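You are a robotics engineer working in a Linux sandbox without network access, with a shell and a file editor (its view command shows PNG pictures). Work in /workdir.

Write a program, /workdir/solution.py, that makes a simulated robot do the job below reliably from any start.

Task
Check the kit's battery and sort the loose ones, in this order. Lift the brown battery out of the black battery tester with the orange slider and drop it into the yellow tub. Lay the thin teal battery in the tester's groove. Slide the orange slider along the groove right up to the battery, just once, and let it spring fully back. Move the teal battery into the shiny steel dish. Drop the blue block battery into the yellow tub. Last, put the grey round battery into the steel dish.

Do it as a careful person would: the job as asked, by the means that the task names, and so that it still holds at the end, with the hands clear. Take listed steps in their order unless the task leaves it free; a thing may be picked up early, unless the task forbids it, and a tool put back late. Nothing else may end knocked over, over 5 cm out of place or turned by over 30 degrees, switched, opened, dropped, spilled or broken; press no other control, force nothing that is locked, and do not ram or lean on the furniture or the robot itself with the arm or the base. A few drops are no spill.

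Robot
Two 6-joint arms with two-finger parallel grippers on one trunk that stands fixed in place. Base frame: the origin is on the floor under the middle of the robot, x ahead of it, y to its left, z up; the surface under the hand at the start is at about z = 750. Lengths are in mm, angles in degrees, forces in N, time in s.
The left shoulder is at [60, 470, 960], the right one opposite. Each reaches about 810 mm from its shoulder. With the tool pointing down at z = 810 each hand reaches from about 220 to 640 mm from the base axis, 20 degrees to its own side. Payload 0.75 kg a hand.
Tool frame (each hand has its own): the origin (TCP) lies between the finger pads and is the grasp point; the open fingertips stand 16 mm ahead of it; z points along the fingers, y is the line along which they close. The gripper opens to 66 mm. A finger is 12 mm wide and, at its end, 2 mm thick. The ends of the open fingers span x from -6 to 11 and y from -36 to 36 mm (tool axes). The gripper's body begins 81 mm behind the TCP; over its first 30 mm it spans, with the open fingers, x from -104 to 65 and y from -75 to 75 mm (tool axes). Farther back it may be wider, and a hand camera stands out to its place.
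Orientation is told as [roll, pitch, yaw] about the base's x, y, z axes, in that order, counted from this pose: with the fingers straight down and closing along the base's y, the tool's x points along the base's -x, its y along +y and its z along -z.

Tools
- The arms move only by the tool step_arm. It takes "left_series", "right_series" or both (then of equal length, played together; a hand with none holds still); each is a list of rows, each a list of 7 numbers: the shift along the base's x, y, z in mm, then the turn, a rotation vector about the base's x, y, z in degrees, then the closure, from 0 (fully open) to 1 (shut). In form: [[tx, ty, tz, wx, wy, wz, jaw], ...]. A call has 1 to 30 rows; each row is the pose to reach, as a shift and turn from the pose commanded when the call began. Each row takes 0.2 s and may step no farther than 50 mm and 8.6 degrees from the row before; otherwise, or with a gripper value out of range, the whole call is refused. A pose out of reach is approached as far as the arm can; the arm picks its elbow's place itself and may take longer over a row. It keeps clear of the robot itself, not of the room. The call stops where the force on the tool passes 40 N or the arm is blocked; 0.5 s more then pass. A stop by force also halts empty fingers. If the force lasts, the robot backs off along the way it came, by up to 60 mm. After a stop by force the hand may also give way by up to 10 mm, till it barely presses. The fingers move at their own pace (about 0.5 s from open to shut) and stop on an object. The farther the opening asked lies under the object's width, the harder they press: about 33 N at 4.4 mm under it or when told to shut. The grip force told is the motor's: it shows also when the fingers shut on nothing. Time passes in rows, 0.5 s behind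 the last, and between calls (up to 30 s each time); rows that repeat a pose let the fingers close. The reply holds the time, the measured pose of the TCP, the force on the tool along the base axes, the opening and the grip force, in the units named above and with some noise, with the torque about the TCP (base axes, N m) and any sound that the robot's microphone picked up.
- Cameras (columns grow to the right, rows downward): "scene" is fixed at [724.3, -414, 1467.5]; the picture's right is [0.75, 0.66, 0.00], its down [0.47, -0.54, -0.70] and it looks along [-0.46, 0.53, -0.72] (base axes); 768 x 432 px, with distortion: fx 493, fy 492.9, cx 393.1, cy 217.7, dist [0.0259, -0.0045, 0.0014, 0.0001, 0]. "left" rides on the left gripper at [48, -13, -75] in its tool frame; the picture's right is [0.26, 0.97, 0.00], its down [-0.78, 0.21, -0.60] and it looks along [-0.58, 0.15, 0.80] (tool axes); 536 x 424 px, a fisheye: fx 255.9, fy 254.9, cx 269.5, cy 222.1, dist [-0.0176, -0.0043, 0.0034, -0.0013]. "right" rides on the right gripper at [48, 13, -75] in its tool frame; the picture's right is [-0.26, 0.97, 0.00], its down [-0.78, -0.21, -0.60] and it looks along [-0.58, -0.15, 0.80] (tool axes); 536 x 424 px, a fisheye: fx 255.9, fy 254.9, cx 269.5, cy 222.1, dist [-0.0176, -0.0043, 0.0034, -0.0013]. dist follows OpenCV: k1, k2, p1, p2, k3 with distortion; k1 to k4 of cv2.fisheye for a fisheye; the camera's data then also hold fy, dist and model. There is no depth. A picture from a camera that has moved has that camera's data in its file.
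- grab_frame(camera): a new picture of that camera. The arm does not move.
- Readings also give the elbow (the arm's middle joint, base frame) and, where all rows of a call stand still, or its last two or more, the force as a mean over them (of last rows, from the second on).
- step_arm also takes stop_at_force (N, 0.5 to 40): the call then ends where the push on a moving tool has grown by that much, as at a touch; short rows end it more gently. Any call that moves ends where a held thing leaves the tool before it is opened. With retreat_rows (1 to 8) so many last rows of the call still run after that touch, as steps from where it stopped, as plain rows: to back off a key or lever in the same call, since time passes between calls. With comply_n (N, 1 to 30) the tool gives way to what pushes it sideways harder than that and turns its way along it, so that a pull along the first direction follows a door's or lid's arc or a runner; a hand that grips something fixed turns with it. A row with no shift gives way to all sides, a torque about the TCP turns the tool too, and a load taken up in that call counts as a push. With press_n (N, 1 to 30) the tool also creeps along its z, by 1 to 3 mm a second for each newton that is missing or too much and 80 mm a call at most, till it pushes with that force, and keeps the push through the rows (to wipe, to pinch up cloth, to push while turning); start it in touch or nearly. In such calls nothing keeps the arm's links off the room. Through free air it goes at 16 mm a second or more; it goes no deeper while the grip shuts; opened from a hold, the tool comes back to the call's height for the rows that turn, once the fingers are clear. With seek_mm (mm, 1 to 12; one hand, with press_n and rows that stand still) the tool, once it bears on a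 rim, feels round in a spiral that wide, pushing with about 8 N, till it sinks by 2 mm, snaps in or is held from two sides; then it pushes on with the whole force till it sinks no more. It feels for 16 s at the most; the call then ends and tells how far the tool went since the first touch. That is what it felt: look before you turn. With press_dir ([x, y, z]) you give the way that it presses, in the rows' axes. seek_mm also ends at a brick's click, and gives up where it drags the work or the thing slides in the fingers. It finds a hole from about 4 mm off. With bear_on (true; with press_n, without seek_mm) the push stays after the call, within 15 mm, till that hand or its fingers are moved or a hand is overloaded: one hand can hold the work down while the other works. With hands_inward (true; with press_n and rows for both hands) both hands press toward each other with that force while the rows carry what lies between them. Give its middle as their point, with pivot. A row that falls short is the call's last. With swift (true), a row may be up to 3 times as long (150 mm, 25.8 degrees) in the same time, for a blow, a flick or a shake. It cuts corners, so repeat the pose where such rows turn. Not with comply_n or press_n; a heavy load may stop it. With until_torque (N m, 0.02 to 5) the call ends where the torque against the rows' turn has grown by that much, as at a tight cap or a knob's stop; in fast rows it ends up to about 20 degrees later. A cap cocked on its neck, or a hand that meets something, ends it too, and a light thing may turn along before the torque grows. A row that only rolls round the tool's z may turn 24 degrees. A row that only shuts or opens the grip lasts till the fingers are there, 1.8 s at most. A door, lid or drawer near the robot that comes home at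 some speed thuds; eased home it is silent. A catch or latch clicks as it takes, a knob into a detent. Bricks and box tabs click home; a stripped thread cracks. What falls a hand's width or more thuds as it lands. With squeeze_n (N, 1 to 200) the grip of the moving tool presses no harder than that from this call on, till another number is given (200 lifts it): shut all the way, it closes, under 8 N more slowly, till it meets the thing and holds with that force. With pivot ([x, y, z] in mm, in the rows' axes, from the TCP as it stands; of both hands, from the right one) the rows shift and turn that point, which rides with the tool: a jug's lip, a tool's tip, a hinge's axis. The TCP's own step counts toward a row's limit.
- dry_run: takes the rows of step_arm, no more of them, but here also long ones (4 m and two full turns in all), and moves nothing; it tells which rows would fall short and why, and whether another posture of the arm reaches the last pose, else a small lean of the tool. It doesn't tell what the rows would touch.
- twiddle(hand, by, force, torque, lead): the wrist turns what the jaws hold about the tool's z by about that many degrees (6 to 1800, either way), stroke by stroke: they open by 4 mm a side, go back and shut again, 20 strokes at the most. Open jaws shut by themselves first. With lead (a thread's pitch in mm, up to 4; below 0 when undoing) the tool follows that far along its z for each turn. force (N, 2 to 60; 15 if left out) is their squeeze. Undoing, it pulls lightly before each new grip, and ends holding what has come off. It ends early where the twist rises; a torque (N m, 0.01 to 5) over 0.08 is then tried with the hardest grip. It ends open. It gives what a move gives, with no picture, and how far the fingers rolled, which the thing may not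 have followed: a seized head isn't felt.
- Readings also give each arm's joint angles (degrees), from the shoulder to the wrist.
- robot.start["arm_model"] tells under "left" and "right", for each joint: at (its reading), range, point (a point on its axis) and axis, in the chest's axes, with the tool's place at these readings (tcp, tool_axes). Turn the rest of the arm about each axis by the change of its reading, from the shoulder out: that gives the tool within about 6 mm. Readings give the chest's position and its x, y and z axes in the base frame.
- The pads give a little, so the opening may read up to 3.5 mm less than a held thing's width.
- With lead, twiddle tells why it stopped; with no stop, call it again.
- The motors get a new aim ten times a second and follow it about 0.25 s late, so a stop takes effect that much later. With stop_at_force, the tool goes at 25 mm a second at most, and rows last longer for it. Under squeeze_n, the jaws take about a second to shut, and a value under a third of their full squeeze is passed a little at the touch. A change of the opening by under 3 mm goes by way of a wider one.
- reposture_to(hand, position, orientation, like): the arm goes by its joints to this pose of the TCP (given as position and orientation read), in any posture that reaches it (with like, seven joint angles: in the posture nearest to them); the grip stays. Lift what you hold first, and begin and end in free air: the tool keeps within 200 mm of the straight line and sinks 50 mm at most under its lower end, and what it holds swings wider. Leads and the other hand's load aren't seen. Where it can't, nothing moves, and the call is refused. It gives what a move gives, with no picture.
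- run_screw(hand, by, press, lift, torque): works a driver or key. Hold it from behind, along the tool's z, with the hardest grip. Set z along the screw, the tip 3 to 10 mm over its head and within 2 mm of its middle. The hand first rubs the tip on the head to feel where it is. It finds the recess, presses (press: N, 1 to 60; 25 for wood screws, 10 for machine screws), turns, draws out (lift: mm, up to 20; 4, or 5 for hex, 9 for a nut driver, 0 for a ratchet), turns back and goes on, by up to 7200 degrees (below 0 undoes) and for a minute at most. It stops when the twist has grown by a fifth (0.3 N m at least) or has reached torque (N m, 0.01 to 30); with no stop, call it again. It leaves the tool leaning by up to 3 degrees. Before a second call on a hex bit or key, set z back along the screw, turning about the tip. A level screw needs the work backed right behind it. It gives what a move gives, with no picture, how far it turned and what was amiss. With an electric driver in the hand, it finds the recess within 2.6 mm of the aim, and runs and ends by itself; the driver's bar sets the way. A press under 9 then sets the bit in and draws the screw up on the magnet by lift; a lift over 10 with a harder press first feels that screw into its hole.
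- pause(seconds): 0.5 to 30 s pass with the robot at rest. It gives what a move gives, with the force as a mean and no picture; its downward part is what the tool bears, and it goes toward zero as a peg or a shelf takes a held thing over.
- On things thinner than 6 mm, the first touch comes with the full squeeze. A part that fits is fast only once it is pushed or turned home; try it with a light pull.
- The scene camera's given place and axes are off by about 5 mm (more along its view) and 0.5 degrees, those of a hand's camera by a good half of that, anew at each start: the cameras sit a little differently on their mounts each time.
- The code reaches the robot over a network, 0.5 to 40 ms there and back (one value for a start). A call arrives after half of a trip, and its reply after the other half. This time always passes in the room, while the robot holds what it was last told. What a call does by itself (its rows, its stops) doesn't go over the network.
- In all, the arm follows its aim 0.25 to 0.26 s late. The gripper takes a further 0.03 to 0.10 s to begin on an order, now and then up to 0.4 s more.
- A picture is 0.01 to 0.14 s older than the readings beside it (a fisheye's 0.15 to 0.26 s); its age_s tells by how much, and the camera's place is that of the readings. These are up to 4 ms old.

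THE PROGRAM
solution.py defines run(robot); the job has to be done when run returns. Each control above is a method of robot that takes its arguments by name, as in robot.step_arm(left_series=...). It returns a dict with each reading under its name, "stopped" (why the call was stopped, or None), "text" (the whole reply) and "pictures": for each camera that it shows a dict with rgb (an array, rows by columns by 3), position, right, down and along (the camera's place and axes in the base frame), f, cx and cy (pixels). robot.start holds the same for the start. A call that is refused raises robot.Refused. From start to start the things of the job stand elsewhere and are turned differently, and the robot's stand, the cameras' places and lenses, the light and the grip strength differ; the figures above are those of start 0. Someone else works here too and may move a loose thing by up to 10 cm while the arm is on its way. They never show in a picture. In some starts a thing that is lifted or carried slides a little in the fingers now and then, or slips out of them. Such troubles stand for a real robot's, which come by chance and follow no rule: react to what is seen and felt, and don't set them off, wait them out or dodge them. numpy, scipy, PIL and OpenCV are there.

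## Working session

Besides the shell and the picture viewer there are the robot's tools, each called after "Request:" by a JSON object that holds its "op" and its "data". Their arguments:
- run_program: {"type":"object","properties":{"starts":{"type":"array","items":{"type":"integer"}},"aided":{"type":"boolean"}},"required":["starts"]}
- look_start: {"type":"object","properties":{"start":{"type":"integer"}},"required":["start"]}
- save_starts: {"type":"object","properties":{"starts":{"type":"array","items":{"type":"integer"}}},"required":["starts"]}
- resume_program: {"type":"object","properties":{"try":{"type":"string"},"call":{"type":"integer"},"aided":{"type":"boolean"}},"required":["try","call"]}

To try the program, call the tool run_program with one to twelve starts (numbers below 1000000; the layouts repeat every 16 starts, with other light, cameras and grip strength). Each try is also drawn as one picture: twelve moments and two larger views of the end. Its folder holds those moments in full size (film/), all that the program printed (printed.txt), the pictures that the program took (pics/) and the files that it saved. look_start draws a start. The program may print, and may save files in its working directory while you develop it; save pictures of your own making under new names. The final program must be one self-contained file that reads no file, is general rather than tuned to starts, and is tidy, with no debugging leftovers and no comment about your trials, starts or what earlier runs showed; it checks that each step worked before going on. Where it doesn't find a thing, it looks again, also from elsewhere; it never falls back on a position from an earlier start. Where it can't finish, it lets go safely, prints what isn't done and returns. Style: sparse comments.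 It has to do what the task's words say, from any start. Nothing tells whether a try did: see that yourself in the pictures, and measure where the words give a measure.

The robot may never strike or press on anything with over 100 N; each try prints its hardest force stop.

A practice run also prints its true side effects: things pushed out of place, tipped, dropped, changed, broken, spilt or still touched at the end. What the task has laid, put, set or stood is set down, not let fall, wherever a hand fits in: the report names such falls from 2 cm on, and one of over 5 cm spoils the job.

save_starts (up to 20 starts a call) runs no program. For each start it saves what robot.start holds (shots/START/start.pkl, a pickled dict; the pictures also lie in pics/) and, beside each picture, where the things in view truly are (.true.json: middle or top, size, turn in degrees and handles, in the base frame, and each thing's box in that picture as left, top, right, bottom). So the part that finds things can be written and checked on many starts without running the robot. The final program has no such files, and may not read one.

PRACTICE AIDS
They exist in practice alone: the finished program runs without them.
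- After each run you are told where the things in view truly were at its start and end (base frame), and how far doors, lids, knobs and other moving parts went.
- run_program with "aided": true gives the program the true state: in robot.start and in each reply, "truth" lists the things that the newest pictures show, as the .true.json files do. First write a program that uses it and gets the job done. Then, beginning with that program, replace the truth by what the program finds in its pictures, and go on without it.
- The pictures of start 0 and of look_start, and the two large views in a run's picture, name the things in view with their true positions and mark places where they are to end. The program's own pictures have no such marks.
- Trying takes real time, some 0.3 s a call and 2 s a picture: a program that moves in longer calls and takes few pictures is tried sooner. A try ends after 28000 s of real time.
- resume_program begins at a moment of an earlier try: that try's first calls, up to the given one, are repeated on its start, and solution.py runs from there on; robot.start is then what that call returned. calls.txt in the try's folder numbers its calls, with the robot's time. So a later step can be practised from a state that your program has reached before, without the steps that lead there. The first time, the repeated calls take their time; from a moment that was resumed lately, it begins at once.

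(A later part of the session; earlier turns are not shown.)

View /tmp/a.png

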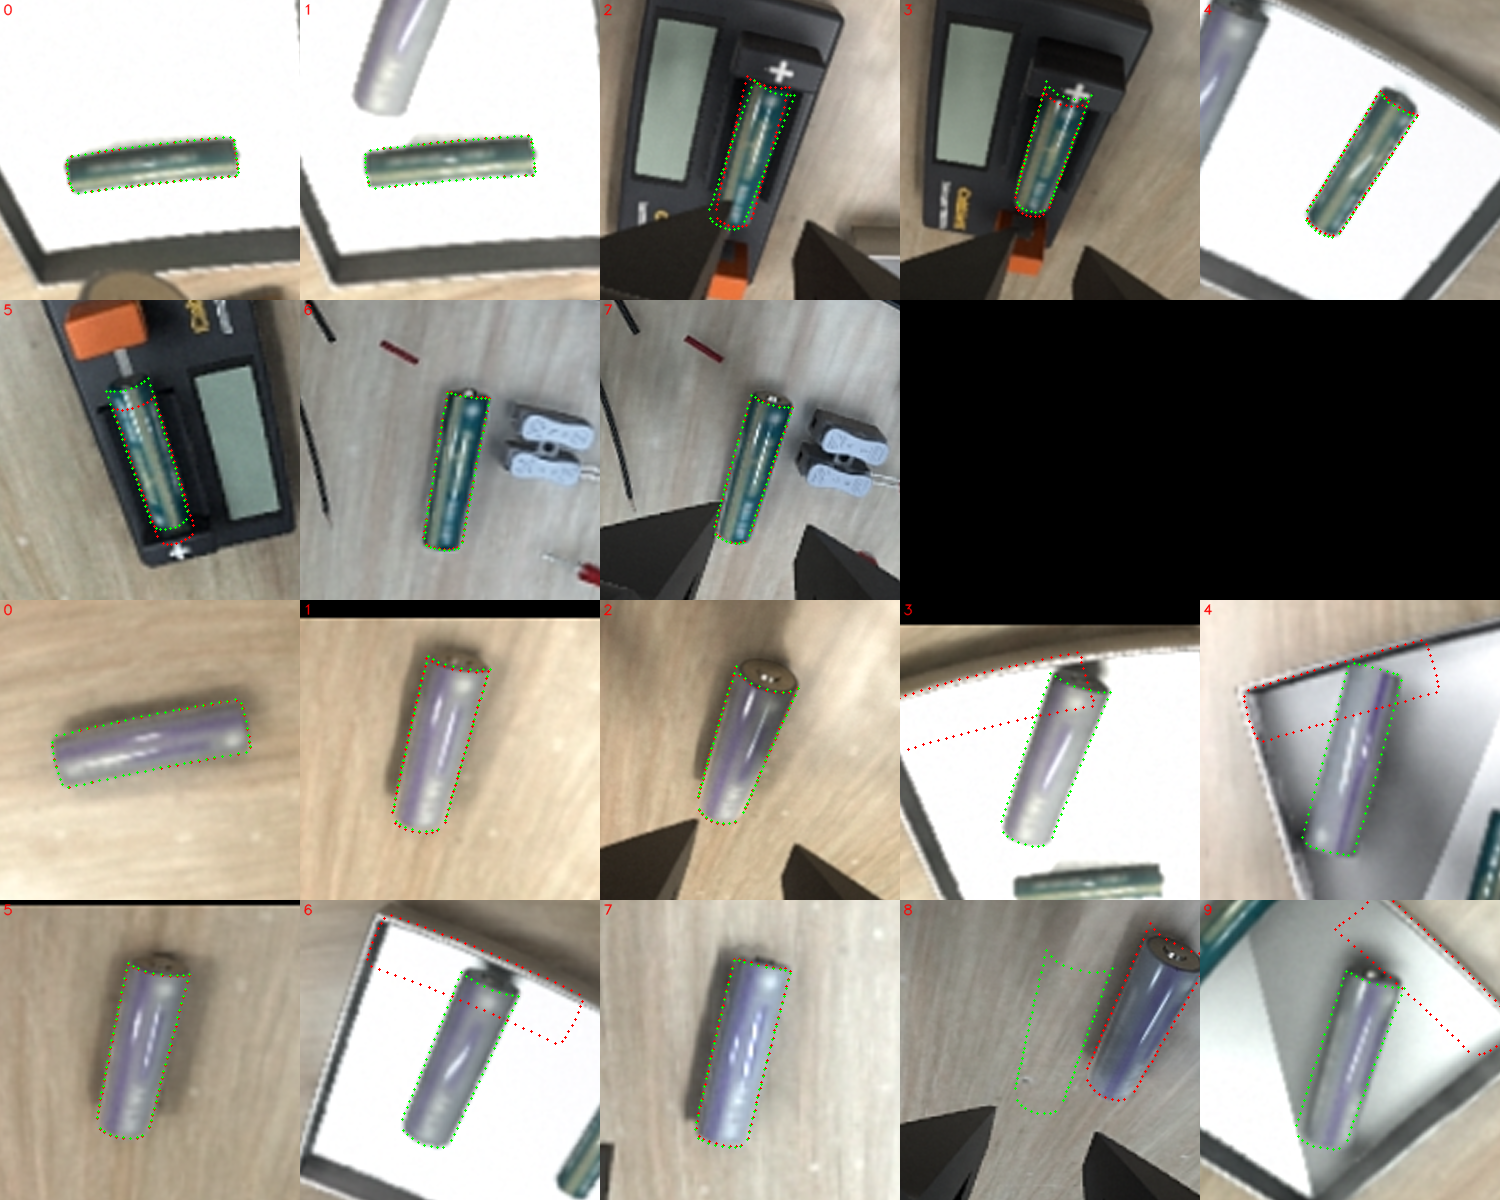

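```bash
cd /workdir; ls; wc -l src/*.py dev/*.py; cat src/a_geometry.py src/b_shapes.py
```

```text
dev
pics
runs
shots
solution.py
src
start0
  156 src/a_geometry.py
  146 src/b_shapes.py
  261 src/c_vision.py
  219 src/d_arm.py
  180 src/e_bench.py
  279 src/f_job.py
   19 dev/ceval.py
   29 dev/cheat.py
   96 dev/common.py
    5 dev/ed.py
   71 dev/fing.py
   86 dev/harness.py
   27 dev/load.py
    6 dev/moves.py
   18 dev/neg.py
   17 dev/scene_test.py
   11 dev/show.py
   14 dev/t1.py
   11 dev/t2.py
   25 dev/t3.py
   17 dev/t4.py
   10 dev/t5.py
   15 dev/t6.py
   11 dev/t7.py
   17 dev/t8.py
  131 dev/tfit.py
   66 dev/veval.py
 1943 total
"""Check the kit's battery in the tester and sort the loose batteries.

The arms are soft and their readings are off by degrees, so each hand is first
calibrated on the tester, and every grasp and set-down is steered by the hand's
own camera.  Lengths are in mm, angles in degrees, poses are 4 x 4 matrices.
"""
import itertools
import math
from functools import cached_property

import cv2
import numpy as np
from scipy.optimize import least_squares
from scipy.spatial.transform import Rotation

BENCH = 750.0
TRAVEL_HEIGHT = 118.0
WORK_AREA = ((170, 700), (-450, 520))
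UP = np.array([0.0, 0.0, 1.0])
FINGERS_DOWN = np.diag([-1.0, 1.0, -1.0, 1.0])


class Trouble(Exception):
    """The job cannot go on."""


class Slipped(Exception):
    """What a hand held has left it."""


# ---------------------------------------------------------------- geometry

def unit(v):
    return v / (np.linalg.norm(v, axis=-1, keepdims=True) + 1e-12)


def ramp(x, low, high):
    return np.clip((x - low) / (high - low), 0, 1)


def wrap(angle, period=360):
    return (angle + period / 2) % period - period / 2


def ticks(reach, step):
    return np.arange(-(reach // step), reach // step + 1) * step


def frame(place=(0, 0, 0), turn=(0, 0, 0)):
    pose = np.eye(4)
    pose[:3, :3] = cv2.Rodrigues(np.radians(np.array(turn, float)))[0]
    pose[:3, 3] = place
    return pose


def spin(x=0, y=0, z=0):
    return frame(turn=(x, y, z))


def shift(x=0, y=0, z=0):
    return frame((x, y, z))


def inverse(pose):
    back = np.eye(4)
    back[:3, :3] = pose[:3, :3].T
    back[:3, 3] = -pose[:3, :3].T @ pose[:3, 3]
    return back


def apply(pose, points):
    return np.asarray(points) @ pose[:3, :3].T + pose[:3, 3]


def turn_of(pose):
    return Rotation.from_matrix(pose[:3, :3]).as_rotvec(degrees=True)


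def difference(goal, pose):
    """The shift and the turn that lead from pose to goal, in their common axes."""
    return np.r_[goal[:3, 3] - pose[:3, 3], turn_of(goal @ inverse(pose))]


def moved(pose, step):
    result = spin(*step[3:]) @ pose
    result[:3, 3] = pose[:3, 3] + step[:3]
    return result


def heading(pose):
    return np.degrees(np.arctan2(pose[1, 0], pose[0, 0]))


def level(pose):
    return frame(pose[:3, 3], (0, 0, heading(pose)))


def gap(a, b):
    return np.hypot(*(a[:2, 3] - b[:2, 3]))


def corners(low, high, radius=0.0):
    """The corners of a box, rounded off by the radius."""
    low, high = np.array(low, float), np.array(high, float)
    around = unit(np.array([d for d in itertools.product((0, 1), repeat=3) if any(d)], float))
    reach = (high - low) / 2 - radius + radius * (around if radius else around[:1])
    signs = np.array(list(itertools.product((-1, 1), repeat=3)))
    return ((low + high) / 2 + signs[:, None] * reach).reshape(-1, 3)


def along(start, end, spacing, inset=0.0):
    """Points on a line, and the line's direction at each."""
    start, end = np.array(start, float), np.array(end, float)
    length = np.linalg.norm(end - start)
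    count = max(1, int((length - 2 * inset) / spacing))
    at = inset + (np.arange(count) + 0.5) / count * (length - 2 * inset)
    way = (end - start) / length
    return start + at[:, None] * way, np.tile(way, (count, 1))


def wireframe(vertices, spacing):
    """Points on the edges of a body whose eight corners are listed like those of a box."""
    lines = [along(vertices[i], vertices[i | bit], spacing)[0]
             for i in range(8) for bit in (1, 2, 4) if not i & bit]
    return np.vstack(lines + [vertices])


def silhouette(points, eye):
    """Those corners of a convex body that form its outline as seen from the eye."""
    rays = points - eye
    ahead = unit(unit(rays).mean(0))
    side = unit(np.cross(ahead, (0.31, 0.53, 0.07)))
    flat = rays @ np.array([side, np.cross(ahead, side)]).T / np.maximum(rays @ ahead, 1e-3)[:, None]
    return points[cv2.convexHull(np.float32(1000 * flat), returnPoints=False).ravel()]


def outline(points, eye, spacing):
    ring = silhouette(points, eye)
    sides = [along(a, b, spacing, 0.7) for a, b in zip(ring, np.roll(ring, -1, 0))
             if np.linalg.norm(b - a) > 4]
    return np.vstack([s[0] for s in sides]), np.vstack([s[1] for s in sides])


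def behind(points, eye, low, high):
    """Which points a box hides from the eye."""
    rays = eye - points + 1e-9
    a, b = (np.array(low) - points) / rays, (np.array(high) - points) / rays
    enter, leave = np.minimum(a, b).max(1), np.maximum(a, b).min(1)
    return (enter < leave) & (leave > 0)


def box_distance(points, low, high):
    beyond = np.maximum(np.array(low) - points, points - np.array(high))
    return np.linalg.norm(np.maximum(beyond, 0), axis=1) + np.minimum(beyond.max(1), 0)


# ------------------------------------------------------------------ shapes
# parts:  convex bodies by colour, with the width of the ring that sets them off
# edges:  (colour, points, directions, a point inside) as seen from an eye
# solids: boxes to keep clear of
# leeway: how far a fit may stray from a first guess, along and about the shape's axes

class Block:
    period = 180
    leeway = (8, 8, 2, 1, 1, 8)

    def __init__(self, colour, size, radius=1.0):
        self.colour, self.size = colour, np.array(size, float)
        self.rest = self.size[2] / 2
        self.body = corners(-self.size / 2, self.size / 2, radius)
        self.parts = [(colour, self.body, 6)]
        self.solids = [(-self.size / 2, self.size / 2)]
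        self.skin = wireframe(corners(*self.solids[0]), 6)

    def edges(self, eye):
        return [(self.colour, *outline(self.body, eye, 1.5), np.zeros(3))]


class Cell(Block):
    """A round battery that lies along its x axis."""

    def __init__(self, colour, length, diameter):
        super().__init__(colour, (length, diameter, diameter))
        self.half = length / 2 - 0.8
        self.body = np.array([(x, self.rest * np.cos(a), self.rest * np.sin(a))
                              for x in (-self.half, self.half) for a in np.arange(12) * np.pi / 6])
        self.parts = [(colour, self.body, 5)]

    def edges(self, eye):
        """Three pieces of each flank, and both ends."""
        facing = np.arctan2(eye[2], eye[1])
        spread = np.arccos(min(1, self.rest / np.hypot(eye[1], eye[2])))
        share = np.linspace(-1, 1, 8)
        pieces = [((k + 0.45 * share) * self.half / 1.5, facing + side * spread + 0 * share, (1, 0))
                  for side in (-1, 1) for k in (-1, 0, 1)]
        pieces += [(end * self.half + 0 * share, facing + 0.6 * spread * share, (0, 1)) for end in (-1, 1)]
        return [(self.colour, np.c_[x, self.rest * np.cos(a), self.rest * np.sin(a)],
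                 np.c_[straight + 0 * a, -bent * np.sin(a), bent * np.cos(a)], np.zeros(3))
                for x, a, (straight, bent) in pieces]


class Bin(Block):
    """An open box; if its outside mirrors the bench, only its mouth stands out."""

    def __init__(self, colour, size, wall, mirrors=False):
        super().__init__(colour, size, 0)
        self.period = 90 if size[0] == size[1] else 180
        x, y, z = self.size / 2
        self.look = corners((-x, -y, z if mirrors else -z), (x, y, z))
        self.parts = [(colour, self.look, 9)]
        self.floor = wall - z
        self.solids = [((-x, -y, -z), (wall - x, y, z)), ((x - wall, -y, -z), (x, y, z)),
                       ((-x, -y, -z), (x, wall - y, z)), ((-x, y - wall, -z), (x, y, z))]

    def edges(self, eye):
        return [(self.colour, *outline(self.look, eye, 3), self.look.mean(0))]


class Tester:
    """Its origin is the middle of the groove's floor; x runs from the slider to the post."""
    period = 360
    leeway = (10, 10, 6, 2, 2, 6)
    rest = 14.0
    size = np.array([96.0, 48.0, 32.0])
    base = ((-49, -14, -14), (47, 34, 0))
    slider = ((-38.3, -8.15, 0.5), (-28.3, 8.15, 18.3))
    post = ((28.7, -9.5, 0), (36.5, 9.5, 13.6))
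    load = ((-26, -8, 0), (26, 8, 15))
    ridge, travel = 5.5, 12.5
    display = np.array([(x, y, 0.36) for x in (-10.2, 36.2) for y in (15.4, 29.63)])
    housing = corners(*base, 2.1)
    knob = corners(*slider, 1.8)
    body = np.vstack([housing, knob])
    parts = [('dark', housing, 6), ('pale', display, 3), ('orange', knob, 4)]
    solids = [base, slider, post]

    def edges(self, eye):
        found = []
        for colour, body, spacing, screens in (
                ('pale', self.display, 1.5, (self.post, self.load, self.slider)),
                ('dark', self.housing, 2.5, (self.post, self.load, self.slider)),
                ('orange', self.knob, 1.0, (self.load,))):
            points, ways = outline(body, eye, spacing)
            keep = points[:, 2] > -7
            for low, high in screens:
                keep &= ~behind(points, eye, np.array(low) - 1, np.array(high) + 1)
            found.append((colour, points[keep], ways[keep], body.mean(0)))
        return found


class Fingers:
    """The two fingers at an opening, in the tool's frame."""
    widest = 66.0
    tip = np.array([2.6, 0.0, 16.5])
    wedge = np.array([(7.4, 0, 16.6), (7.4, 2.9, 16.6), (-2.15, 0, 16.6), (-2.15, 2.9, 16.6),
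                      (20, 5, -45), (20, 29, -45), (-26, 6, -52), (-26, 30, -52)])
    knuckle = np.array([(x, y, z) for y in (5, 28) for x, z in
                        ((14, -22), (26, -30), (32, -38), (32, -72), (-30, -72), (-26, -52))])
    palm = np.vstack([wireframe(corners((-104, -75, -111), (65, 75, -81)), 15),
                      wireframe(corners((25, -35, -81), (70, 35, -66)), 15)])
    hull = np.vstack([palm, corners((-2, -36, 16), (7, 36, 17))])
    finger = np.vstack([wireframe(wedge, 5), knuckle])

    def __init__(self, opening):
        self.sides = [lambda points, s=s: (np.array(points) + (0, opening / 2, 0)) * (1, s, 1)
                      for s in (-1, 1)]
        self.bodies = [side(body) for side in self.sides for body in (self.wedge, self.knuckle)]
        self.skin = np.vstack([side(self.finger) for side in self.sides])

    def edges(self, eye):
        lines = (((7.42, 2.87, 16.6), (12.3, 13.1, -7.4)), ((7.42, 0, 16.6), (-2.14, 0, 16.6)),
                 ((-2.14, 0, 16.6), (-12.7, 2.9, -13.4)))
        return [('dark', *along(*side(line), 1.3, 1.8), side((2, 4, 0)))
                for side in self.sides for line in lines]


TESTER = Tester()
TUB = Bin('yellow', (90, 90, 70), 2)
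DISH = Bin('steel', (110, 85, 16), 1.5, mirrors=True)
SHAPES = {
    'tester': [TESTER],
    'tub': [TUB],
    'dish': [DISH],
    'brown battery': [Cell('brown', 50.5, 14.4)],
    'teal battery': [Cell('teal', 44.5, 10.5)],
    'grey battery': [Cell('grey', 50.5, 14.4)],
    'block battery': [Block('blue', size) for size in ((26.5, 17.5, 44), (44, 26.5, 17.5), (44, 17.5, 26.5))],
}


class Thing:
    def __init__(self, shape, pose, score=1.0):
        self.shape, self.pose, self.score = shape, pose, score

    @property
    def place(self):
        return self.pose[:3, 3]

    def local(self, points):
        return apply(inverse(self.pose), points)
```

```bash
cd /workdir; cat src/c_vision.py
```

```text
# ------------------------------------------------------------------ vision

# Colours as soft limits (from no to yes) on the logarithms of red / green,
# blue / green and brightness, all taken relative to the wood of the bench.
COLOURS = {
    'dark': (('light', -0.3, -0.7),),
    'pale': (('light', -0.6, -0.3),),
    'orange': (('red', 0.2, 0.4), ('blue', -0.05, -0.25), ('light', -1.2, -0.9)),
    'yellow': (('blue', -0.3, -0.6), ('red', 0.3, 0.2), ('red', -0.45, -0.3)),
    'steel': (('blue', 0.03, 0.1), ('blue', 0.45, 0.3), ('red', -0.35, -0.25), ('light', -1.4, -1.0)),
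    'brown': (('red', 0.04, 0.18), ('blue', -0.3, -0.15), ('light', -0.1, -0.3)),
    'teal': (('red', -0.15, -0.32), ('blue', -0.25, -0.12), ('blue', 0.42, 0.3), ('light', 0.0, -0.25)),
    'grey': (('blue', 0.07, 0.18), ('blue', 0.55, 0.4), ('red', -0.2, -0.1), ('light', -0.9, -0.6)),
    'blue': (('blue', 0.27, 0.45), ('red', -1.2, -0.9)),
}
# Mixes of red, green and blue that step down across a colour's border.
CONTRASTS = {
    'dark': (-0.33, -0.33, -0.33), 'pale': (0.33, 0.33, 0.33), 'orange': (1, -0.5, -0.5),
    'yellow': (0.5, 0.5, -1), 'steel': (-1, 0, 1), 'blue': (-0.5, -0.3, 0.8),
}
# These colours keep their hue in light and shade, so their borders are sought in the hue alone.
BY_HUE = ('steel', 'blue')


def pick_out(image, pixels):
    pixels = np.float32(pixels)
    return cv2.remap(image, pixels[..., 0], pixels[..., 1], cv2.INTER_LINEAR)


def camera_pose(picture):
    left, _, right = np.linalg.svd(np.array([picture[k] for k in ('right', 'down', 'along')], float).T)
    pose = frame(picture['position'])
    pose[:3, :3] = left @ right
    return pose


class View:
    """A picture, the camera's pose, and which pixels show the room."""

    def __init__(self, picture, pose):
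        self.lens, self.pose = picture, pose
        self.raw = cv2.GaussianBlur(np.float32(picture['rgb']), (0, 0), 0.6)
        self.seen = np.zeros(self.raw.shape[:2], np.float32)
        self.seen[3:-3, 3:-3] = 1
        if picture.get('model') == 'fisheye':
            rows, columns = np.indices(self.seen.shape)
            self.seen[np.hypot(columns - picture['cx'], rows - picture['cy']) > picture['f']] = 0
        self.maps = {}

    def project(self, points):
        x, y, z = np.moveaxis(apply(inverse(self.pose), points), -1, 0)
        k = list(self.lens.get('dist', ())) + [0] * 5
        if self.lens.get('model') == 'fisheye':
            r = np.hypot(x, y) + 1e-9
            t = np.minimum(np.arctan2(r, z), 1.6)
            scale = t * np.polyval([k[3], k[2], k[1], k[0], 1], t * t) / r
            u, v = x * scale, y * scale
        else:
            a, b = np.clip([x, y] / np.maximum(z, 1), -1.5, 1.5)
            r = a * a + b * b
            scale = np.polyval([k[4], k[1], k[0], 1], r)
            u = a * scale + 2 * k[2] * a * b + k[3] * (r + 2 * a * a)
            v = b * scale + 2 * k[3] * a * b + k[2] * (r + 2 * b * b)
        return np.stack([self.lens['f'] * u + self.lens['cx'],
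                         self.lens.get('fy', self.lens['f']) * v + self.lens['cy']], -1)

    def cover(self, body, margin):
        """The pixels that a convex body covers."""
        ring = silhouette(body, self.pose[:3, 3])
        steps = np.linspace(0, 1, 8, endpoint=False)[:, None]
        border = ring[:, None] + (np.roll(ring, -1, 0) - ring)[:, None] * steps
        mask = np.zeros(self.seen.shape, np.uint8)
        cv2.fillPoly(mask, [np.int32(np.round(self.project(border.reshape(-1, 3))))], 1)
        return cv2.dilate(mask, np.ones((2 * margin + 1,) * 2, np.uint8)) > 0

    def hide(self, body, margin=3):
        self.seen[self.cover(body, margin)] = 0

    def grid(self, middle, reach, step):
        """The pixels of a level square of points around the middle."""
        x, y = np.meshgrid(ticks(reach, step), ticks(reach, step))
        return self.project(np.stack([x, y, 0 * x], -1) + middle)

    @cached_property
    def balanced(self):
        x, y = np.meshgrid(*(np.arange(*span, 6.0) for span in WORK_AREA))
        pixels = self.project(np.stack([x, y, 0 * x + BENCH], -1))
        area = np.abs(np.linalg.det(np.stack(np.gradient(pixels, axis=(0, 1)), -1)))
        weight = (area * pick_out(self.seen, pixels)).ravel()
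        samples = pick_out(self.raw, pixels).reshape(-1, 3) + 8
        weight *= (samples.mean(1) > 70) & (samples[:, 2] > 0.55 * samples[:, 1])
        if weight.sum() == 0:
            return self.raw / 170
        chosen = np.searchsorted(np.cumsum(weight), np.linspace(0.001, 0.999, 999) * weight.sum())
        level = samples[chosen].mean(1, keepdims=True)
        wood = np.median(samples[chosen] / level, 0) * np.median(level)
        return np.float32((self.raw + 8) / wood)

    @cached_property
    def hues(self):
        red, green, blue = np.moveaxis(np.log(self.balanced + 1e-3), -1, 0)
        return {'red': red - green, 'blue': blue - green, 'light': np.log(self.balanced.mean(2) + 1e-3)}

    def colour(self, name):
        if name not in self.maps:
            self.maps[name] = np.float32(np.prod([ramp(self.hues[k], *span) for k, *span in COLOURS[name]], 0))
        return self.maps[name]

    @cached_property
    def clutter(self):
        """How surely each pixel shows something other than the bare bench."""
        tint = np.maximum(np.abs(self.hues['red']), np.abs(self.hues['blue']))
        return np.float32(np.maximum(ramp(tint, 0.1, 0.2), ramp(self.hues['light'], -0.55, -0.85)))

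    def match(self, shape, near, reach, headings=None):
        """The best fit by colour of a shape that stands level within reach of a point."""
        near = np.array(near, float)
        eye = self.pose[:3, 3] - near
        step = max(1.0, min(shape.size[:2]) / 30)
        if headings is None:
            headings = np.arange(0, shape.period, 7.5)

        def shadow(body, angle):
            points = apply(spin(z=angle), body)
            stretch = eye[2] / np.maximum(eye[2] - points[:, 2:], 0.3 * eye[2])
            return (eye[:2] + (points[:, :2] - eye[:2]) * stretch) / step

        half = int(max(np.abs(shadow(shape.body, a)).max() for a in headings) + 10 / step)
        span = int(reach / step)
        pixels = self.grid(near, (half + span + 0.5) * step, step)
        seen = pick_out(self.seen, pixels)
        layers = [pick_out(self.colour(part[0]), pixels) * seen for part in shape.parts]
        best = Thing(shape, frame(near), -1.0)
        for angle in headings:
            score = 0
            for layer, (_, body, ring) in zip(layers, shape.parts):
                inside = np.zeros((2 * half + 1,) * 2, np.uint8)
                hull = cv2.convexHull(np.int32(np.round(16 * (shadow(body, angle) + half))))
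                cv2.fillConvexPoly(inside, hull, 1, shift=4)
                away = cv2.distanceTransform(1 - inside, cv2.DIST_L2, 3) * step
                for sign, mask in ((1, inside), (-1, (away > step) & (away <= ring + step))):
                    mask = np.float32(mask / max(1, mask.sum()))
                    shown = cv2.matchTemplate(seen, mask, cv2.TM_CCORR)
                    score += sign * cv2.matchTemplate(layer, mask, cv2.TM_CCORR) / np.maximum(shown, 0.65)
            score = score / len(layers)
            row, column = np.unravel_index(score.argmax(), score.shape)
            if score[row, column] > best.score:
                place = near + (step * (column - span), step * (row - span), 0)
                best = Thing(shape, frame(place, (0, 0, angle)), float(score[row, column]))
        return best

    def candidates(self, shape, middle, reach, floor=BENCH):
        """Matches at the likeliest patches of a shape's colour, the best first."""
        step = 3.0
        centre = np.r_[middle[:2], floor + shape.rest]
        pixels = self.grid(centre, reach, step)
        colour, body, _ = shape.parts[-1]
        layer = pick_out(self.colour(colour) * self.seen, pixels)
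        scale = np.ptp(body, axis=0)[:2].min() / step
        blobs = cv2.GaussianBlur(layer, (0, 0), 0.35 * scale) - cv2.GaussianBlur(layer, (0, 0), 1.2 * scale)
        found = []
        for _ in range(10):
            row, column = np.unravel_index(blobs.argmax(), blobs.shape)
            if blobs[row, column] < 0.06:
                break
            place = centre + (step * (column - len(blobs) // 2), step * (row - len(blobs) // 2), 0)
            cv2.circle(blobs, (int(column), int(row)), int(max(shape.size[:2]) / 2 / step), 0, -1)
            if all(low < value < high for value, (low, high) in zip(place, WORK_AREA)):
                found.append(self.match(shape, place, max(shape.size[:2]) / 2))
        return sorted(found, key=lambda thing: -thing.score)

    @cached_property
    def slopes(self):
        """The change per pixel of brightness and hue, to the right and downward."""
        image = np.float32(np.dstack([self.hues['light'], 1.5 * self.hues['red'], 1.5 * self.hues['blue']]))
        return [cv2.Sobel(image, -1, *order, scale=1 / 8) * self.seen[..., None] for order in ((1, 0), (0, 1))]

    def rate_cell(self, shape, pose, steps):
        """How well a cell's outline and colour fit after each of the steps (along, across, turn)."""
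        eye = apply(inverse(pose), self.pose[:3, 3])
        points, ways = (np.array([edge[k] for edge in shape.edges(eye)]) for k in (1, 2))
        normals = unit(self.project(apply(pose, points + 0.1 * ways)) - self.project(apply(pose, points)))
        normals = normals[..., ::-1] * (1, -1)
        x, y, turn = np.array(steps, float).T[..., None]
        cos, sin = np.cos(np.radians(turn)), np.sin(np.radians(turn))

        def sample(image, local):
            a, b, c = local.reshape(-1, 3).T
            stepped = np.stack([x + cos * a - sin * b, y + sin * a + cos * b, c + 0 * x], -1)
            values = pick_out(image, self.project(apply(pose, stepped)))
            return values.reshape(len(steps), *local.shape[:-1], -1)

        slope = sum(sample(self.slopes[k], points) * normals[..., k, None] for k in (0, 1))
        shown = sample(self.seen, points).mean((2, 3))
        strength = np.linalg.norm(slope.mean(2), axis=2) / np.maximum(shown, 0.3)
        edges = (shown * strength / (strength + 0.06)).sum(1) / np.maximum(shown.sum(1), 4)
        colour, sparse = self.colour(shape.colour) * self.seen, points[:, ::3]
        inside = np.vstack([sparse[:6] * (1, k, k) for k in (0.25, 0.7)])
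        outside = np.vstack([sparse[:6] * (1, 1.45, 1.45), sparse[6:] * (1.12, 1, 1)])
        shares = [sample(colour, local).mean((1, 2, 3)) / np.maximum(sample(self.seen, local).mean((1, 2, 3)), 0.5)
                  for local in (inside, outside)]
        return edges, shares[0] - shares[1]

    def settle(self, shape, pose, reach=(8, 6, 9), pitch=(4, 0.5, 1.5), allowed=None):
        """Moves a cell (along, across, turn) to where it fits best; also tells how well its colour fits."""
        step = np.zeros(3)
        for spans, pitches in ((reach, pitch), ((min(8, reach[0]), 0, 0), (0.5, 1, 1)),
                               (np.minimum(reach, (1, 1, 2)), (0.5, 0.25, 0.5))):
            steps = step + np.array(list(itertools.product(*map(ticks, spans, pitches))))
            edges, colour = self.rate_cell(shape, pose, steps)
            best = np.argmax(edges + 0.4 * colour + (allowed(steps) if allowed else 0))
            step = steps[best]
        return Thing(shape, pose @ frame((*step[:2], 0), (0, 0, step[2])), edges[best]), colour[best]

    def trace(self, shape, pose, reach):
        """The shape's visible edge points, and where the picture has them."""
        found = []
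        offsets = np.arange(-reach - 1, reach + 1.1, 0.5)
        for colour, points, ways, inner in shape.edges(apply(inverse(pose), self.pose[:3, 3])):
            if len(points) == 0:
                continue
            pixels = self.project(apply(pose, points))
            normals = unit(self.project(apply(pose, points + 0.1 * ways)) - pixels)[:, ::-1] * (1, -1)
            normals *= np.sign(((pixels - self.project(apply(pose, inner))) * normals).sum(1))[:, None]
            lines = pixels[:, None] + offsets[:, None] * normals[:, None]
            profile = pick_out(self.balanced, lines)
            profile = (np.log(profile + 0.1) if colour in BY_HUE else profile) @ np.float32(CONTRASTS[colour])
            drop = (profile[:, :-2] - profile[:, 2:]) * (pick_out(self.seen, lines)[:, 1:-1] > 0.99)
            k = 1 + (drop * (1 - 0.5 * (offsets[1:-1] / reach) ** 2))[:, 1:-1].argmax(1)
            before, peak, after = (drop[np.arange(len(k)), k + i] for i in (-1, 0, 1))
            fine = np.clip((before - after) / np.minimum(2 * (before - 2 * peak + after), -1e-6), -1, 1)
            spots = pixels + (offsets[k + 1] + fine / 2)[:, None] * normals
            shown = pick_out(self.seen, pixels[None])[0] > 0.99
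            found.append([a[shown] for a in (points, spots, normals, ramp(peak, 0.015, 0.05))])
        return [np.concatenate(column) for column in zip(*found)]

    def refine(self, shape, start, doubt, reaches=(7, 5, 3, 2, 2)):
        """Fits a pose to the picture's edges; doubt is its leeway along and about its own axes.

        The score is the share of the visible outline that lies on an edge.
        """
        step, share = np.zeros(6), 0.0
        prior = 1 / np.array(doubt, float) ** 2
        for reach in reaches:
            points, spots, normals, strength = self.trace(shape, start @ frame(step[:3], step[3:]), reach)
            if strength.sum() < 10:
                return Thing(shape, start, 0.0)

            def misses(s):
                return ((self.project(apply(start @ frame(s[:3], s[3:]), points)) - spots) * normals).sum(1)

            for _ in range(3):
                miss = misses(step)
                slopes = np.array([misses(step + e) - miss for e in 1e-3 * np.eye(6)]) * 1e3
                weight = strength / (1 + (miss / max(0.5, reach / 3)) ** 2)
                step = step - np.linalg.solve(slopes * weight @ slopes.T + np.diag(prior),
                                              slopes @ (weight * miss) + prior * step)
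            share = np.mean(strength * (np.abs(misses(step)) < 1.2))
        return Thing(shape, start @ frame(step[:3], step[3:]), share)
```

```bash
cd /workdir; cat src/d_arm.py
```

```text
# --------------------------------------------------------------------- arm

def eased(rows):
    share = np.linspace(0, 1, int(rows) + 2)[1:]
    return share * share * (3 - 2 * share)


class Arm:
    """A chain of six joints with a gripper and a camera.

    angles are as read; offsets are what has to be added to get the true ones.
    """
    hinges = np.eye(3)[[2, 1, 1, 2, 1, 2]]
    limits = np.array([(-130, -30, 30, -80, 18, -165), (130, 77, 155, 80, 120, 165)])
    backlash = np.array([0.13, 1.2, 0.42, 0.22, 0.25, 0.17])

    def __init__(self, robot, side):
        self.robot, self.side = robot, side
        model = robot.start['arm_model'][side]
        points = np.array([model['point'][k] for k in (1, 3, 5)] + [model['tcp']], float)
        self.shoulder = points[0] + robot.start['chest position']
        self.links = np.linalg.norm(np.diff(points, axis=0), axis=1)
        self.offsets, self.lead = np.zeros(6), np.zeros(6)
        self.closure, self.load, self.calibrated = 0.0, None, False
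        self.read(robot.start)
        self.mount = inverse(self.pose) @ camera_pose(robot.start['pictures'][side])

    def read(self, reply):
        pose = frame(reply[self.side + '_position'])
        pose[:3, :3] = Rotation.from_euler('xyz', reply[self.side + '_orientation'], degrees=True).as_matrix()
        self.angles = self.solve(pose @ FINGERS_DOWN)
        self.opening = reply[self.side + '_gripper_width']
        self.lift_force = reply[self.side + '_ft_force'][2]

    @property
    def pose(self):
        return self.forward(self.angles + self.offsets)

    def forward(self, angles):
        upper, fore, hand = self.links
        pose = frame(self.shoulder)
        for hinge, angle, length in zip(self.hinges, angles, (0, upper, fore, 0, 0, hand)):
            pose = pose @ frame(turn=angle * hinge) @ shift(z=length)
        return pose

    def solve(self, pose):
        upper, fore, hand = self.links
        x, y, z = pose[:3, 3] - hand * pose[:3, 2] - self.shoulder
        bend = math.acos(min(1, (x * x + y * y + z * z - upper ** 2 - fore ** 2) / (2 * upper * fore)))
        lift = math.atan2(math.hypot(x, y), z) - math.atan2(fore * math.sin(bend), upper + fore * math.cos(bend))
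        swing = math.atan2(y, x)
        wrist = spin(y=-math.degrees(lift + bend)) @ spin(z=-math.degrees(swing)) @ pose
        return np.degrees([swing, lift, bend, math.atan2(wrist[1, 2], wrist[0, 2]),
                           math.acos(np.clip(wrist[2, 2], -1, 1)), math.atan2(wrist[2, 1], -wrist[2, 0])])

    def effort(self, pose):
        """How awkward a pose of the tool is; infinite if it is out of reach."""
        angles = self.solve(pose) - self.offsets
        if np.any(angles < self.limits[0]) or np.any(angles > self.limits[1]):
            return np.inf
        straight = np.maximum(0, (50, 35) - angles[[2, 4]]) / (16, 10)
        return 16 * (1 + pose[2, 2]) + straight @ straight + (angles[5] / 150) ** 2

    def stance(self, point, lean=0, side=0, turn=0):
        """A pose of the tool at a point, its tips leaning away from the shoulder."""
        x, y, _ = point - self.shoulder
        return (frame(point, (0, 0, np.degrees(np.arctan2(y, x)))) @ spin(y=-lean) @ spin(x=side)
                @ spin(z=turn) @ FINGERS_DOWN)

    def vantage(self, point, distance, lean=0, side=0, turn=0):
        """A pose within reach from which the camera sees the point."""
        for farther in range(0, 400, 50):
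            for more in range(0, 41 - lean, 5):
                pose = self.lifted(self.stance(point, lean + more, side, turn) @ shift(-15, 0, -distance - farther))
                if np.isfinite(self.effort(pose)) and self.solve(pose)[2] > 42:
                    return pose
        return None

    def above(self, goal, height):
        """A pose over the goal, leaning so that the big joints need not reverse on the way down."""
        outward = unit((goal[:3, 3] - self.shoulder) * (1, 1, 0))
        return moved(goal, height * np.r_[UP, 0.086 * np.cross(outward, UP) + 0.06 * outward])

    def high_above(self, goal):
        return self.lifted(self.above(goal, self.lifted(goal)[2, 3] - goal[2, 3]))

    def lifted(self, pose):
        """The pose, raised till the hand and its load pass over all that stands on the bench.

        It is drawn in where the elbow would come near to straight.
        """
        bodies = [Fingers.hull] + ([apply(self.load.pose, self.load.shape.body)] if self.load else [])
        lowest = min(apply(pose, body)[:, 2].min() for body in bodies)
        pose = shift(z=max(0, BENCH + TRAVEL_HEIGHT - lowest)) @ pose
        x, y, z = pose[:3, 3] - self.links[2] * pose[:3, 2] - self.shoulder
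        reach = np.sqrt(max(1, (0.95 * self.links[:2].sum()) ** 2 - z * z))
        inward = min(0, reach / np.hypot(x, y) - 1)
        return shift(inward * x, inward * y) @ pose

    def send(self, rows):
        reply = self.robot.step_arm(**{self.side + '_series': [[*map(float, row), self.closure] for row in rows]})
        self.read(reply)
        if self.load and self.opening < 3.5:
            self.load = None
            raise Slipped
        return not reply['stopped']

    def follow(self, path, pressing=False):
        """Leads the joints along a path, each as far ahead as its friction holds it back."""
        path = [angles - self.offsets for angles in path]
        while path:
            at, command = self.angles, self.angles + self.lead
            origin, rows = self.forward(command), [np.zeros(6)]
            while path and len(rows) < 24 and np.linalg.norm(rows[-1][3:]) < 130:
                angles = path.pop(0)
                driven = np.abs(angles - at) > (0.03, 0.04, 0.05, 0.1, 0.1, 0.15)
                command = np.where(driven, angles + np.sign(angles - at) * self.backlash, command)
                at = np.where(driven, angles, at)
                row = difference(self.forward(command), origin)
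                parts = int(np.max(np.linalg.norm((row - rows[-1]).reshape(2, 3), axis=1) / (48, 8.3))) + 1
                rows += list(np.linspace(rows[-1], row, parts + 1)[1:])
            finished = self.send((rows[1:] + rows[-1:])[:30])
            self.lead = command - (self.angles if pressing and finished else at)
            if not finished:
                return

    def distance_to(self, goal):
        step = difference(goal, self.pose)
        return max(np.linalg.norm(step[:3]), 1.5 * np.linalg.norm(step[3:]))

    def aim(self, goal, pace=12, pressing=False):
        start = self.pose
        step = difference(goal, start)
        rows = max(np.linalg.norm(step[:3]) / pace, np.linalg.norm(step[3:]) / 4)
        self.follow([self.solve(moved(start, share * step)) for share in eased(rows)], pressing)

    def glide(self, goal, tolerance):
        for _ in range(3):
            if self.distance_to(goal) > tolerance:
                self.aim(goal, 14)

    def rise(self):
        if self.lifted(self.pose)[2, 3] > self.pose[2, 3] + 50:
            self.aim(shift(z=25) @ self.pose, 5)
        self.glide(self.lifted(self.pose), 12)

    def travel(self, goal, tolerance=14):
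        """Goes up, across and down."""
        high = self.lifted(goal)
        if gap(goal, self.pose) > 15 or np.linalg.norm(difference(goal, self.pose)[3:]) > 10:
            for pace in (28, 14, 8):
                self.rise()
                start, end = self.angles + self.offsets, self.solve(high)
                rows = max(np.linalg.norm((high - self.pose)[:3, 3]), 5.5 * np.abs(end - start).max()) / pace
                self.follow([self.solve(self.lifted(self.forward(start + share * (end - start))))
                             for share in eased(rows)])
                if self.distance_to(high) < 35:
                    break
            else:
                raise Trouble(f'the {self.side} arm is blocked')
        self.glide(goal, tolerance)

    def give(self, newtons):
        """How far below a surface the command has to lie for the soft arm to press that hard."""
        return newtons * (np.hypot(*(self.pose[:2, 3] - self.shoulder[:2])) / 640) ** 2

    def touch_down(self, goal):
        """Lowers the hand till it rests on something; tells how far above the goal that is."""
        self.aim(self.above(goal, 14), 6)
        free, step = self.lift_force, self.give(6)
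        for depth in np.arange(step - 1, 10, step):
            self.aim(self.above(goal, -depth), 3, pressing=True)
            height = self.pose[2, 3] - goal[2, 3]
            if self.lift_force > free + 4 or height + depth > 2.5:
                break
        return height

    def stroke(self, way, newtons):
        """Moves level along a way while bearing down."""
        start = shift(z=-self.give(newtons)) @ self.pose
        self.follow([self.solve(shift(*share * way) @ start) for share in eased(np.linalg.norm(way) / 2)], True)

    def grip(self, opening):
        closure = float(np.clip(1 - opening / Fingers.widest, 0, 1))
        if closure != self.closure:
            self.closure = closure
            self.send(np.zeros((3, 6)))

    def look(self):
        picture = self.robot.grab_frame(camera=self.side)['pictures'][self.side]
        view = View(picture, self.pose @ self.mount)
        for body in Fingers(self.opening).bodies:
            view.hide(apply(self.pose, body), 3 if self.calibrated else 10)
        return view

    def sight_fingers(self, view):
        """The camera's mount as the open fingers show it."""
        fit = View(view.lens, self.mount).refine(Fingers(Fingers.widest), np.eye(4),
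                                                 (5, 5, 5, 0.1, 0.1, 0.1), (20, 20, 12, 6, 3, 2))
        return fit.score, inverse(fit.pose) @ self.mount

    def fit_offsets(self, sights, guess):
        """Finds the offsets under which all sights show one tester that stands level on the bench."""
        def tester(x):
            return frame((x[6], x[7], BENCH + TESTER.rest), (0, 0, x[8]))

        def misses(x):
            seen = [difference(self.forward(angles + x[:6]) @ self.mount @ sight, tester(x)) for angles, sight in sights]
            return np.r_[np.ravel(np.array(seen) / (0.8, 0.8, 0.8, 0.5, 0.5, 0.3)),
                         x[:6] / 2, (x[6:8] - guess[:2, 3]) / 12]

        angles, sight = sights[-1]
        last = self.forward(angles + self.offsets) @ self.mount @ sight
        fit = least_squares(misses, np.r_[self.offsets, last[:2, 3], heading(last)])
        if np.abs(fit.fun[:6 * len(sights)]).max() < 4:
            self.offsets, self.calibrated = fit.x[:6], True
        return tester(fit.x)
```

```bash
cd /workdir; cat src/e_bench.py
```

```text
# ------------------------------------------------------------------- bench

def cheapest(options, extra):
    """The option (cost, ...) whose cost is least once the extra is added."""
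    best = (np.inf,)
    for cost, *option in sorted(options, key=lambda option: option[0]):
        if cost >= best[0]:
            break
        total = cost + extra(*option)
        if total < best[0]:
            best = (total, *option)
    return best


def in_hand(tool, thing):
    """The thing as a load, in the tool's frame; a cell's turn about its axis is left out."""
    pose = inverse(tool) @ thing.pose
    if isinstance(thing.shape, Cell):
        pose[:3, 1] = unit(np.cross(-UP, pose[:3, 0]))
        pose[:3, 2] = np.cross(pose[:3, 0], pose[:3, 1])
    return Thing(thing.shape, pose)


def approach_gap(shape, in_groove):
    """How wide the fingers stand before they take a thing; in the groove they land on its ridges."""
    return shape.size[1] + 4.5 if in_groove else release_gap(shape, False)


def release_gap(shape, in_groove):
    """How wide the fingers open to let go; in the groove they must not pinch its outer sides."""
    return 28 if in_groove else shape.size[1] + (8 if isinstance(shape, Cell) else 14)


class Bench:
    """What is known about the things on the bench, and where a hand fits among them."""

    def __init__(self):
        self.things = {}
        self.view = None

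    def floor_under(self, point):
        if 'tester' in self.things:
            x, y, _ = self.things['tester'].local(point)
            if box_distance(np.array([(x, y, -1)]), *TESTER.base)[0] < 0:
                return BENCH + TESTER.rest
        return BENCH

    def holds(self, target, name):
        thing, holder = self.things[name], self.things[target]
        if target == 'tester':
            x, y, z = holder.local(thing.place)
            askew = abs(wrap(heading(thing.pose) - heading(holder.pose), 180))
            return abs(x) < 30 - thing.shape.size[0] / 2 and abs(y) < 4.5 and askew < 10
        ends = holder.local(apply(thing.pose, thing.shape.body))
        return bool(np.all(np.abs(ends[:, :2]) < holder.shape.size[:2] / 2 + 1.5))

    def spot(self, name, near, reach):
        """Looks for a thing in the newest view, near a point, and notes where it is."""
        view, found = self.view, []
        floors = [BENCH] + [BENCH + TESTER.rest] * ('battery' in name)
        for shape, floor in itertools.product(SHAPES[name], floors):
            for guess in view.candidates(shape, near, reach, floor)[:3]:
                if guess.score < 0.15 or self.is_elsewhere(name, guess, floor):
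                    continue
                fit = view.refine(shape, guess.pose, shape.leeway)
                found.append(Thing(shape, fit.pose, guess.score * fit.score))
        best = max(found, key=lambda thing: thing.score, default=None)
        if best is None or best.score < 0.25:
            return False
        self.things[name] = Thing(best.shape, level(best.pose), best.score)
        return True

    def is_elsewhere(self, name, guess, floor):
        if 'battery' not in name:
            return False
        in_tub = 'tub' in self.things and np.abs(self.things['tub'].local(guess.place)[:2]).max() < 45
        return in_tub or self.floor_under(guess.place) != floor

    def track(self, name):
        """Checks in the newest view that a thing is still where it was, and notes that more exactly."""
        thing = self.things[name]
        guess = self.view.match(thing.shape, thing.place, 12, [heading(thing.pose)])
        fit = self.view.refine(thing.shape, guess.pose, thing.shape.leeway)
        if guess.score < 0.12 or fit.score < 0.55:
            return False
        thing.pose = level(fit.pose)
        return True

    def crowding(self, points, floor, but):
        """The cost of passing near other things with these points."""
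        room = np.inf
        for name, thing in self.things.items():
            if name != but and np.hypot(*(thing.place - points[0])[:2]) < 220:
                local = thing.local(points)
                room = min([room] + [box_distance(local, low, high).min() for low, high in thing.shape.solids
                                     if thing.place[2] + high[2] > floor + 2])
        return np.inf if room < 1.5 else (max(0, 9 - room) / 3) ** 2

    def hand_crowding(self, tool, opening, floor, but):
        points = apply(tool, np.vstack([Fingers(opening).skin, Fingers.palm]))
        if points[-len(Fingers.palm):, 2].min() < BENCH + 35:
            return np.inf
        return self.crowding(points, floor, but)

    def litter(self, points, seen):
        """The share of these points at which the newest view shows something besides the bench."""
        pixels = self.view.project(points)[None]
        return float(np.mean(pick_out(self.view.clutter, pixels) * pick_out(seen, pixels)))

    def grasps(self, arm, name, leans):
        """For each lean along the thing, the best (cost, pose of the tool) to take it with."""
        thing = self.things[name]
        in_groove, on_bench = self.holds('tester', name), self.floor_under(thing.place) == BENCH
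        shape, opening = thing.shape, approach_gap(thing.shape, in_groove)
        floor = thing.place[2] - shape.rest + TESTER.ridge * in_groove
        tips = np.array([(x, s * (opening / 2 + 2.9), 16.5) for x in (-2.2, 7.4) for s in (-1, 1)])
        landing = np.array([(x, s * (opening / 2 + y), 12) for x in range(-6, 13, 2)
                            for y in range(-1, 8, 2) for s in (-1, 1)])
        seen = self.view.seen * ~self.view.cover(apply(thing.pose, shape.body), 3)
        offsets = (0, -5, 5, -10, 10) if isinstance(shape, Cell) else (0,)

        def extra(pose):
            spots = np.c_[apply(pose, landing)[:, :2], np.full(len(landing), floor + 4)]
            return self.hand_crowding(pose, opening, floor, name) + 40 * on_bench * self.litter(spots, seen)

        for lean in leans:
            options = []
            for turn, offset, roll in itertools.product((0, 180), offsets, (0, -7, 7, -14, 14)):
                pose = (thing.pose @ shift(x=offset) @ spin(z=turn) @ spin(x=roll) @ spin(y=lean)
                        @ FINGERS_DOWN @ shift(*(7.5 * UP - Fingers.tip)))
                pose = pose @ shift(z=max(0, floor - apply(pose, tips)[:, 2].min()) / pose[2, 2])
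                turning = abs(arm.solve(pose)[5] - arm.angles[5]) / 180
                options.append((arm.effort(pose) + (offset / 8) ** 2 + (roll / 9) ** 2 + turning, pose))
            yield cheapest(options, extra)

    def resting_places(self, shape, target):
        """(cost, pose) of the ways in which a thing may lie at its target."""
        if target == 'tester':
            for x, turn in itertools.product((0, -3, 3), (0, 180)):
                yield abs(x) / 6, self.things[target].pose @ frame((x, 0, shape.rest + TESTER.ridge - 1), (0, 0, turn))
        elif target == 'dish':
            dish = self.things[target]
            for x, y, turn in itertools.product(range(-30, 31, 10), range(-20, 21, 10), range(0, 360, 30)):
                pose = frame((x, y, DISH.floor + shape.rest), (0, 0, turn))
                if np.all(np.abs(apply(pose, shape.body)[:, :2]) < DISH.size[:2] / 2 - 8):
                    in_the_way = ramp(abs(pose[:2, 1] @ (x, y)), 18, 0)
                    yield 2 * in_the_way, dish.pose @ pose
        else:
            patch = np.array([(x, y, 0) for x in range(-40, 41, 8) for y in range(-40, 41, 8)])
            for x, y in itertools.product(range(240, 560, 20), range(-240, 241, 20)):
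                spots = patch + (x, y, BENCH + 2)
                cost = self.crowding(spots, BENCH, None) + 60 * self.litter(spots, self.view.seen)
                cost += (np.hypot(x - 60, abs(y) + 470) / 600) ** 12 if target == 'relay' else 0
                for turn in (90, 270) * bool(np.isfinite(cost)):
                    yield cost, frame((x, y, BENCH + shape.rest), (0, 0, turn))

    def set_down(self, arm, name, load, target):
        """The best (cost, pose of the tool) to let go of a load at."""
        options = []
        if target == 'tub':
            tub = self.things[target]
            for depth, lean, turn in itertools.product((20, 5, -10, -25), range(0, 51, 10), range(-90, 91, 30)):
                point = tub.place + (TUB.size[2] / 2 - depth) * UP
                pose = arm.stance(point, lean, 0, turn) @ shift(*-load.place)
                options.append((arm.effort(pose) + (20 - depth) / 15, pose))
        else:
            rolls = (0, -10, 10, -20, 20) if isinstance(load.shape, Cell) else (0,)
            for (cost, rest), roll in itertools.product(self.resting_places(load.shape, target), rolls):
                pose = rest @ spin(x=roll) @ inverse(load.pose)
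                options.append((arm.effort(pose) + cost + (roll / (5 if target == 'tester' else 14)) ** 2, pose))
        floor = BENCH + TESTER.rest * (target == 'tester')

        def extra(pose):
            turning = abs(arm.solve(pose)[5] - arm.angles[5]) / 180
            return (self.hand_crowding(pose, release_gap(load.shape, target == 'tester'), floor, name) + turning
                    + self.crowding(apply(pose @ load.pose, load.shape.skin), floor, name))

        return cheapest(options, extra)
```

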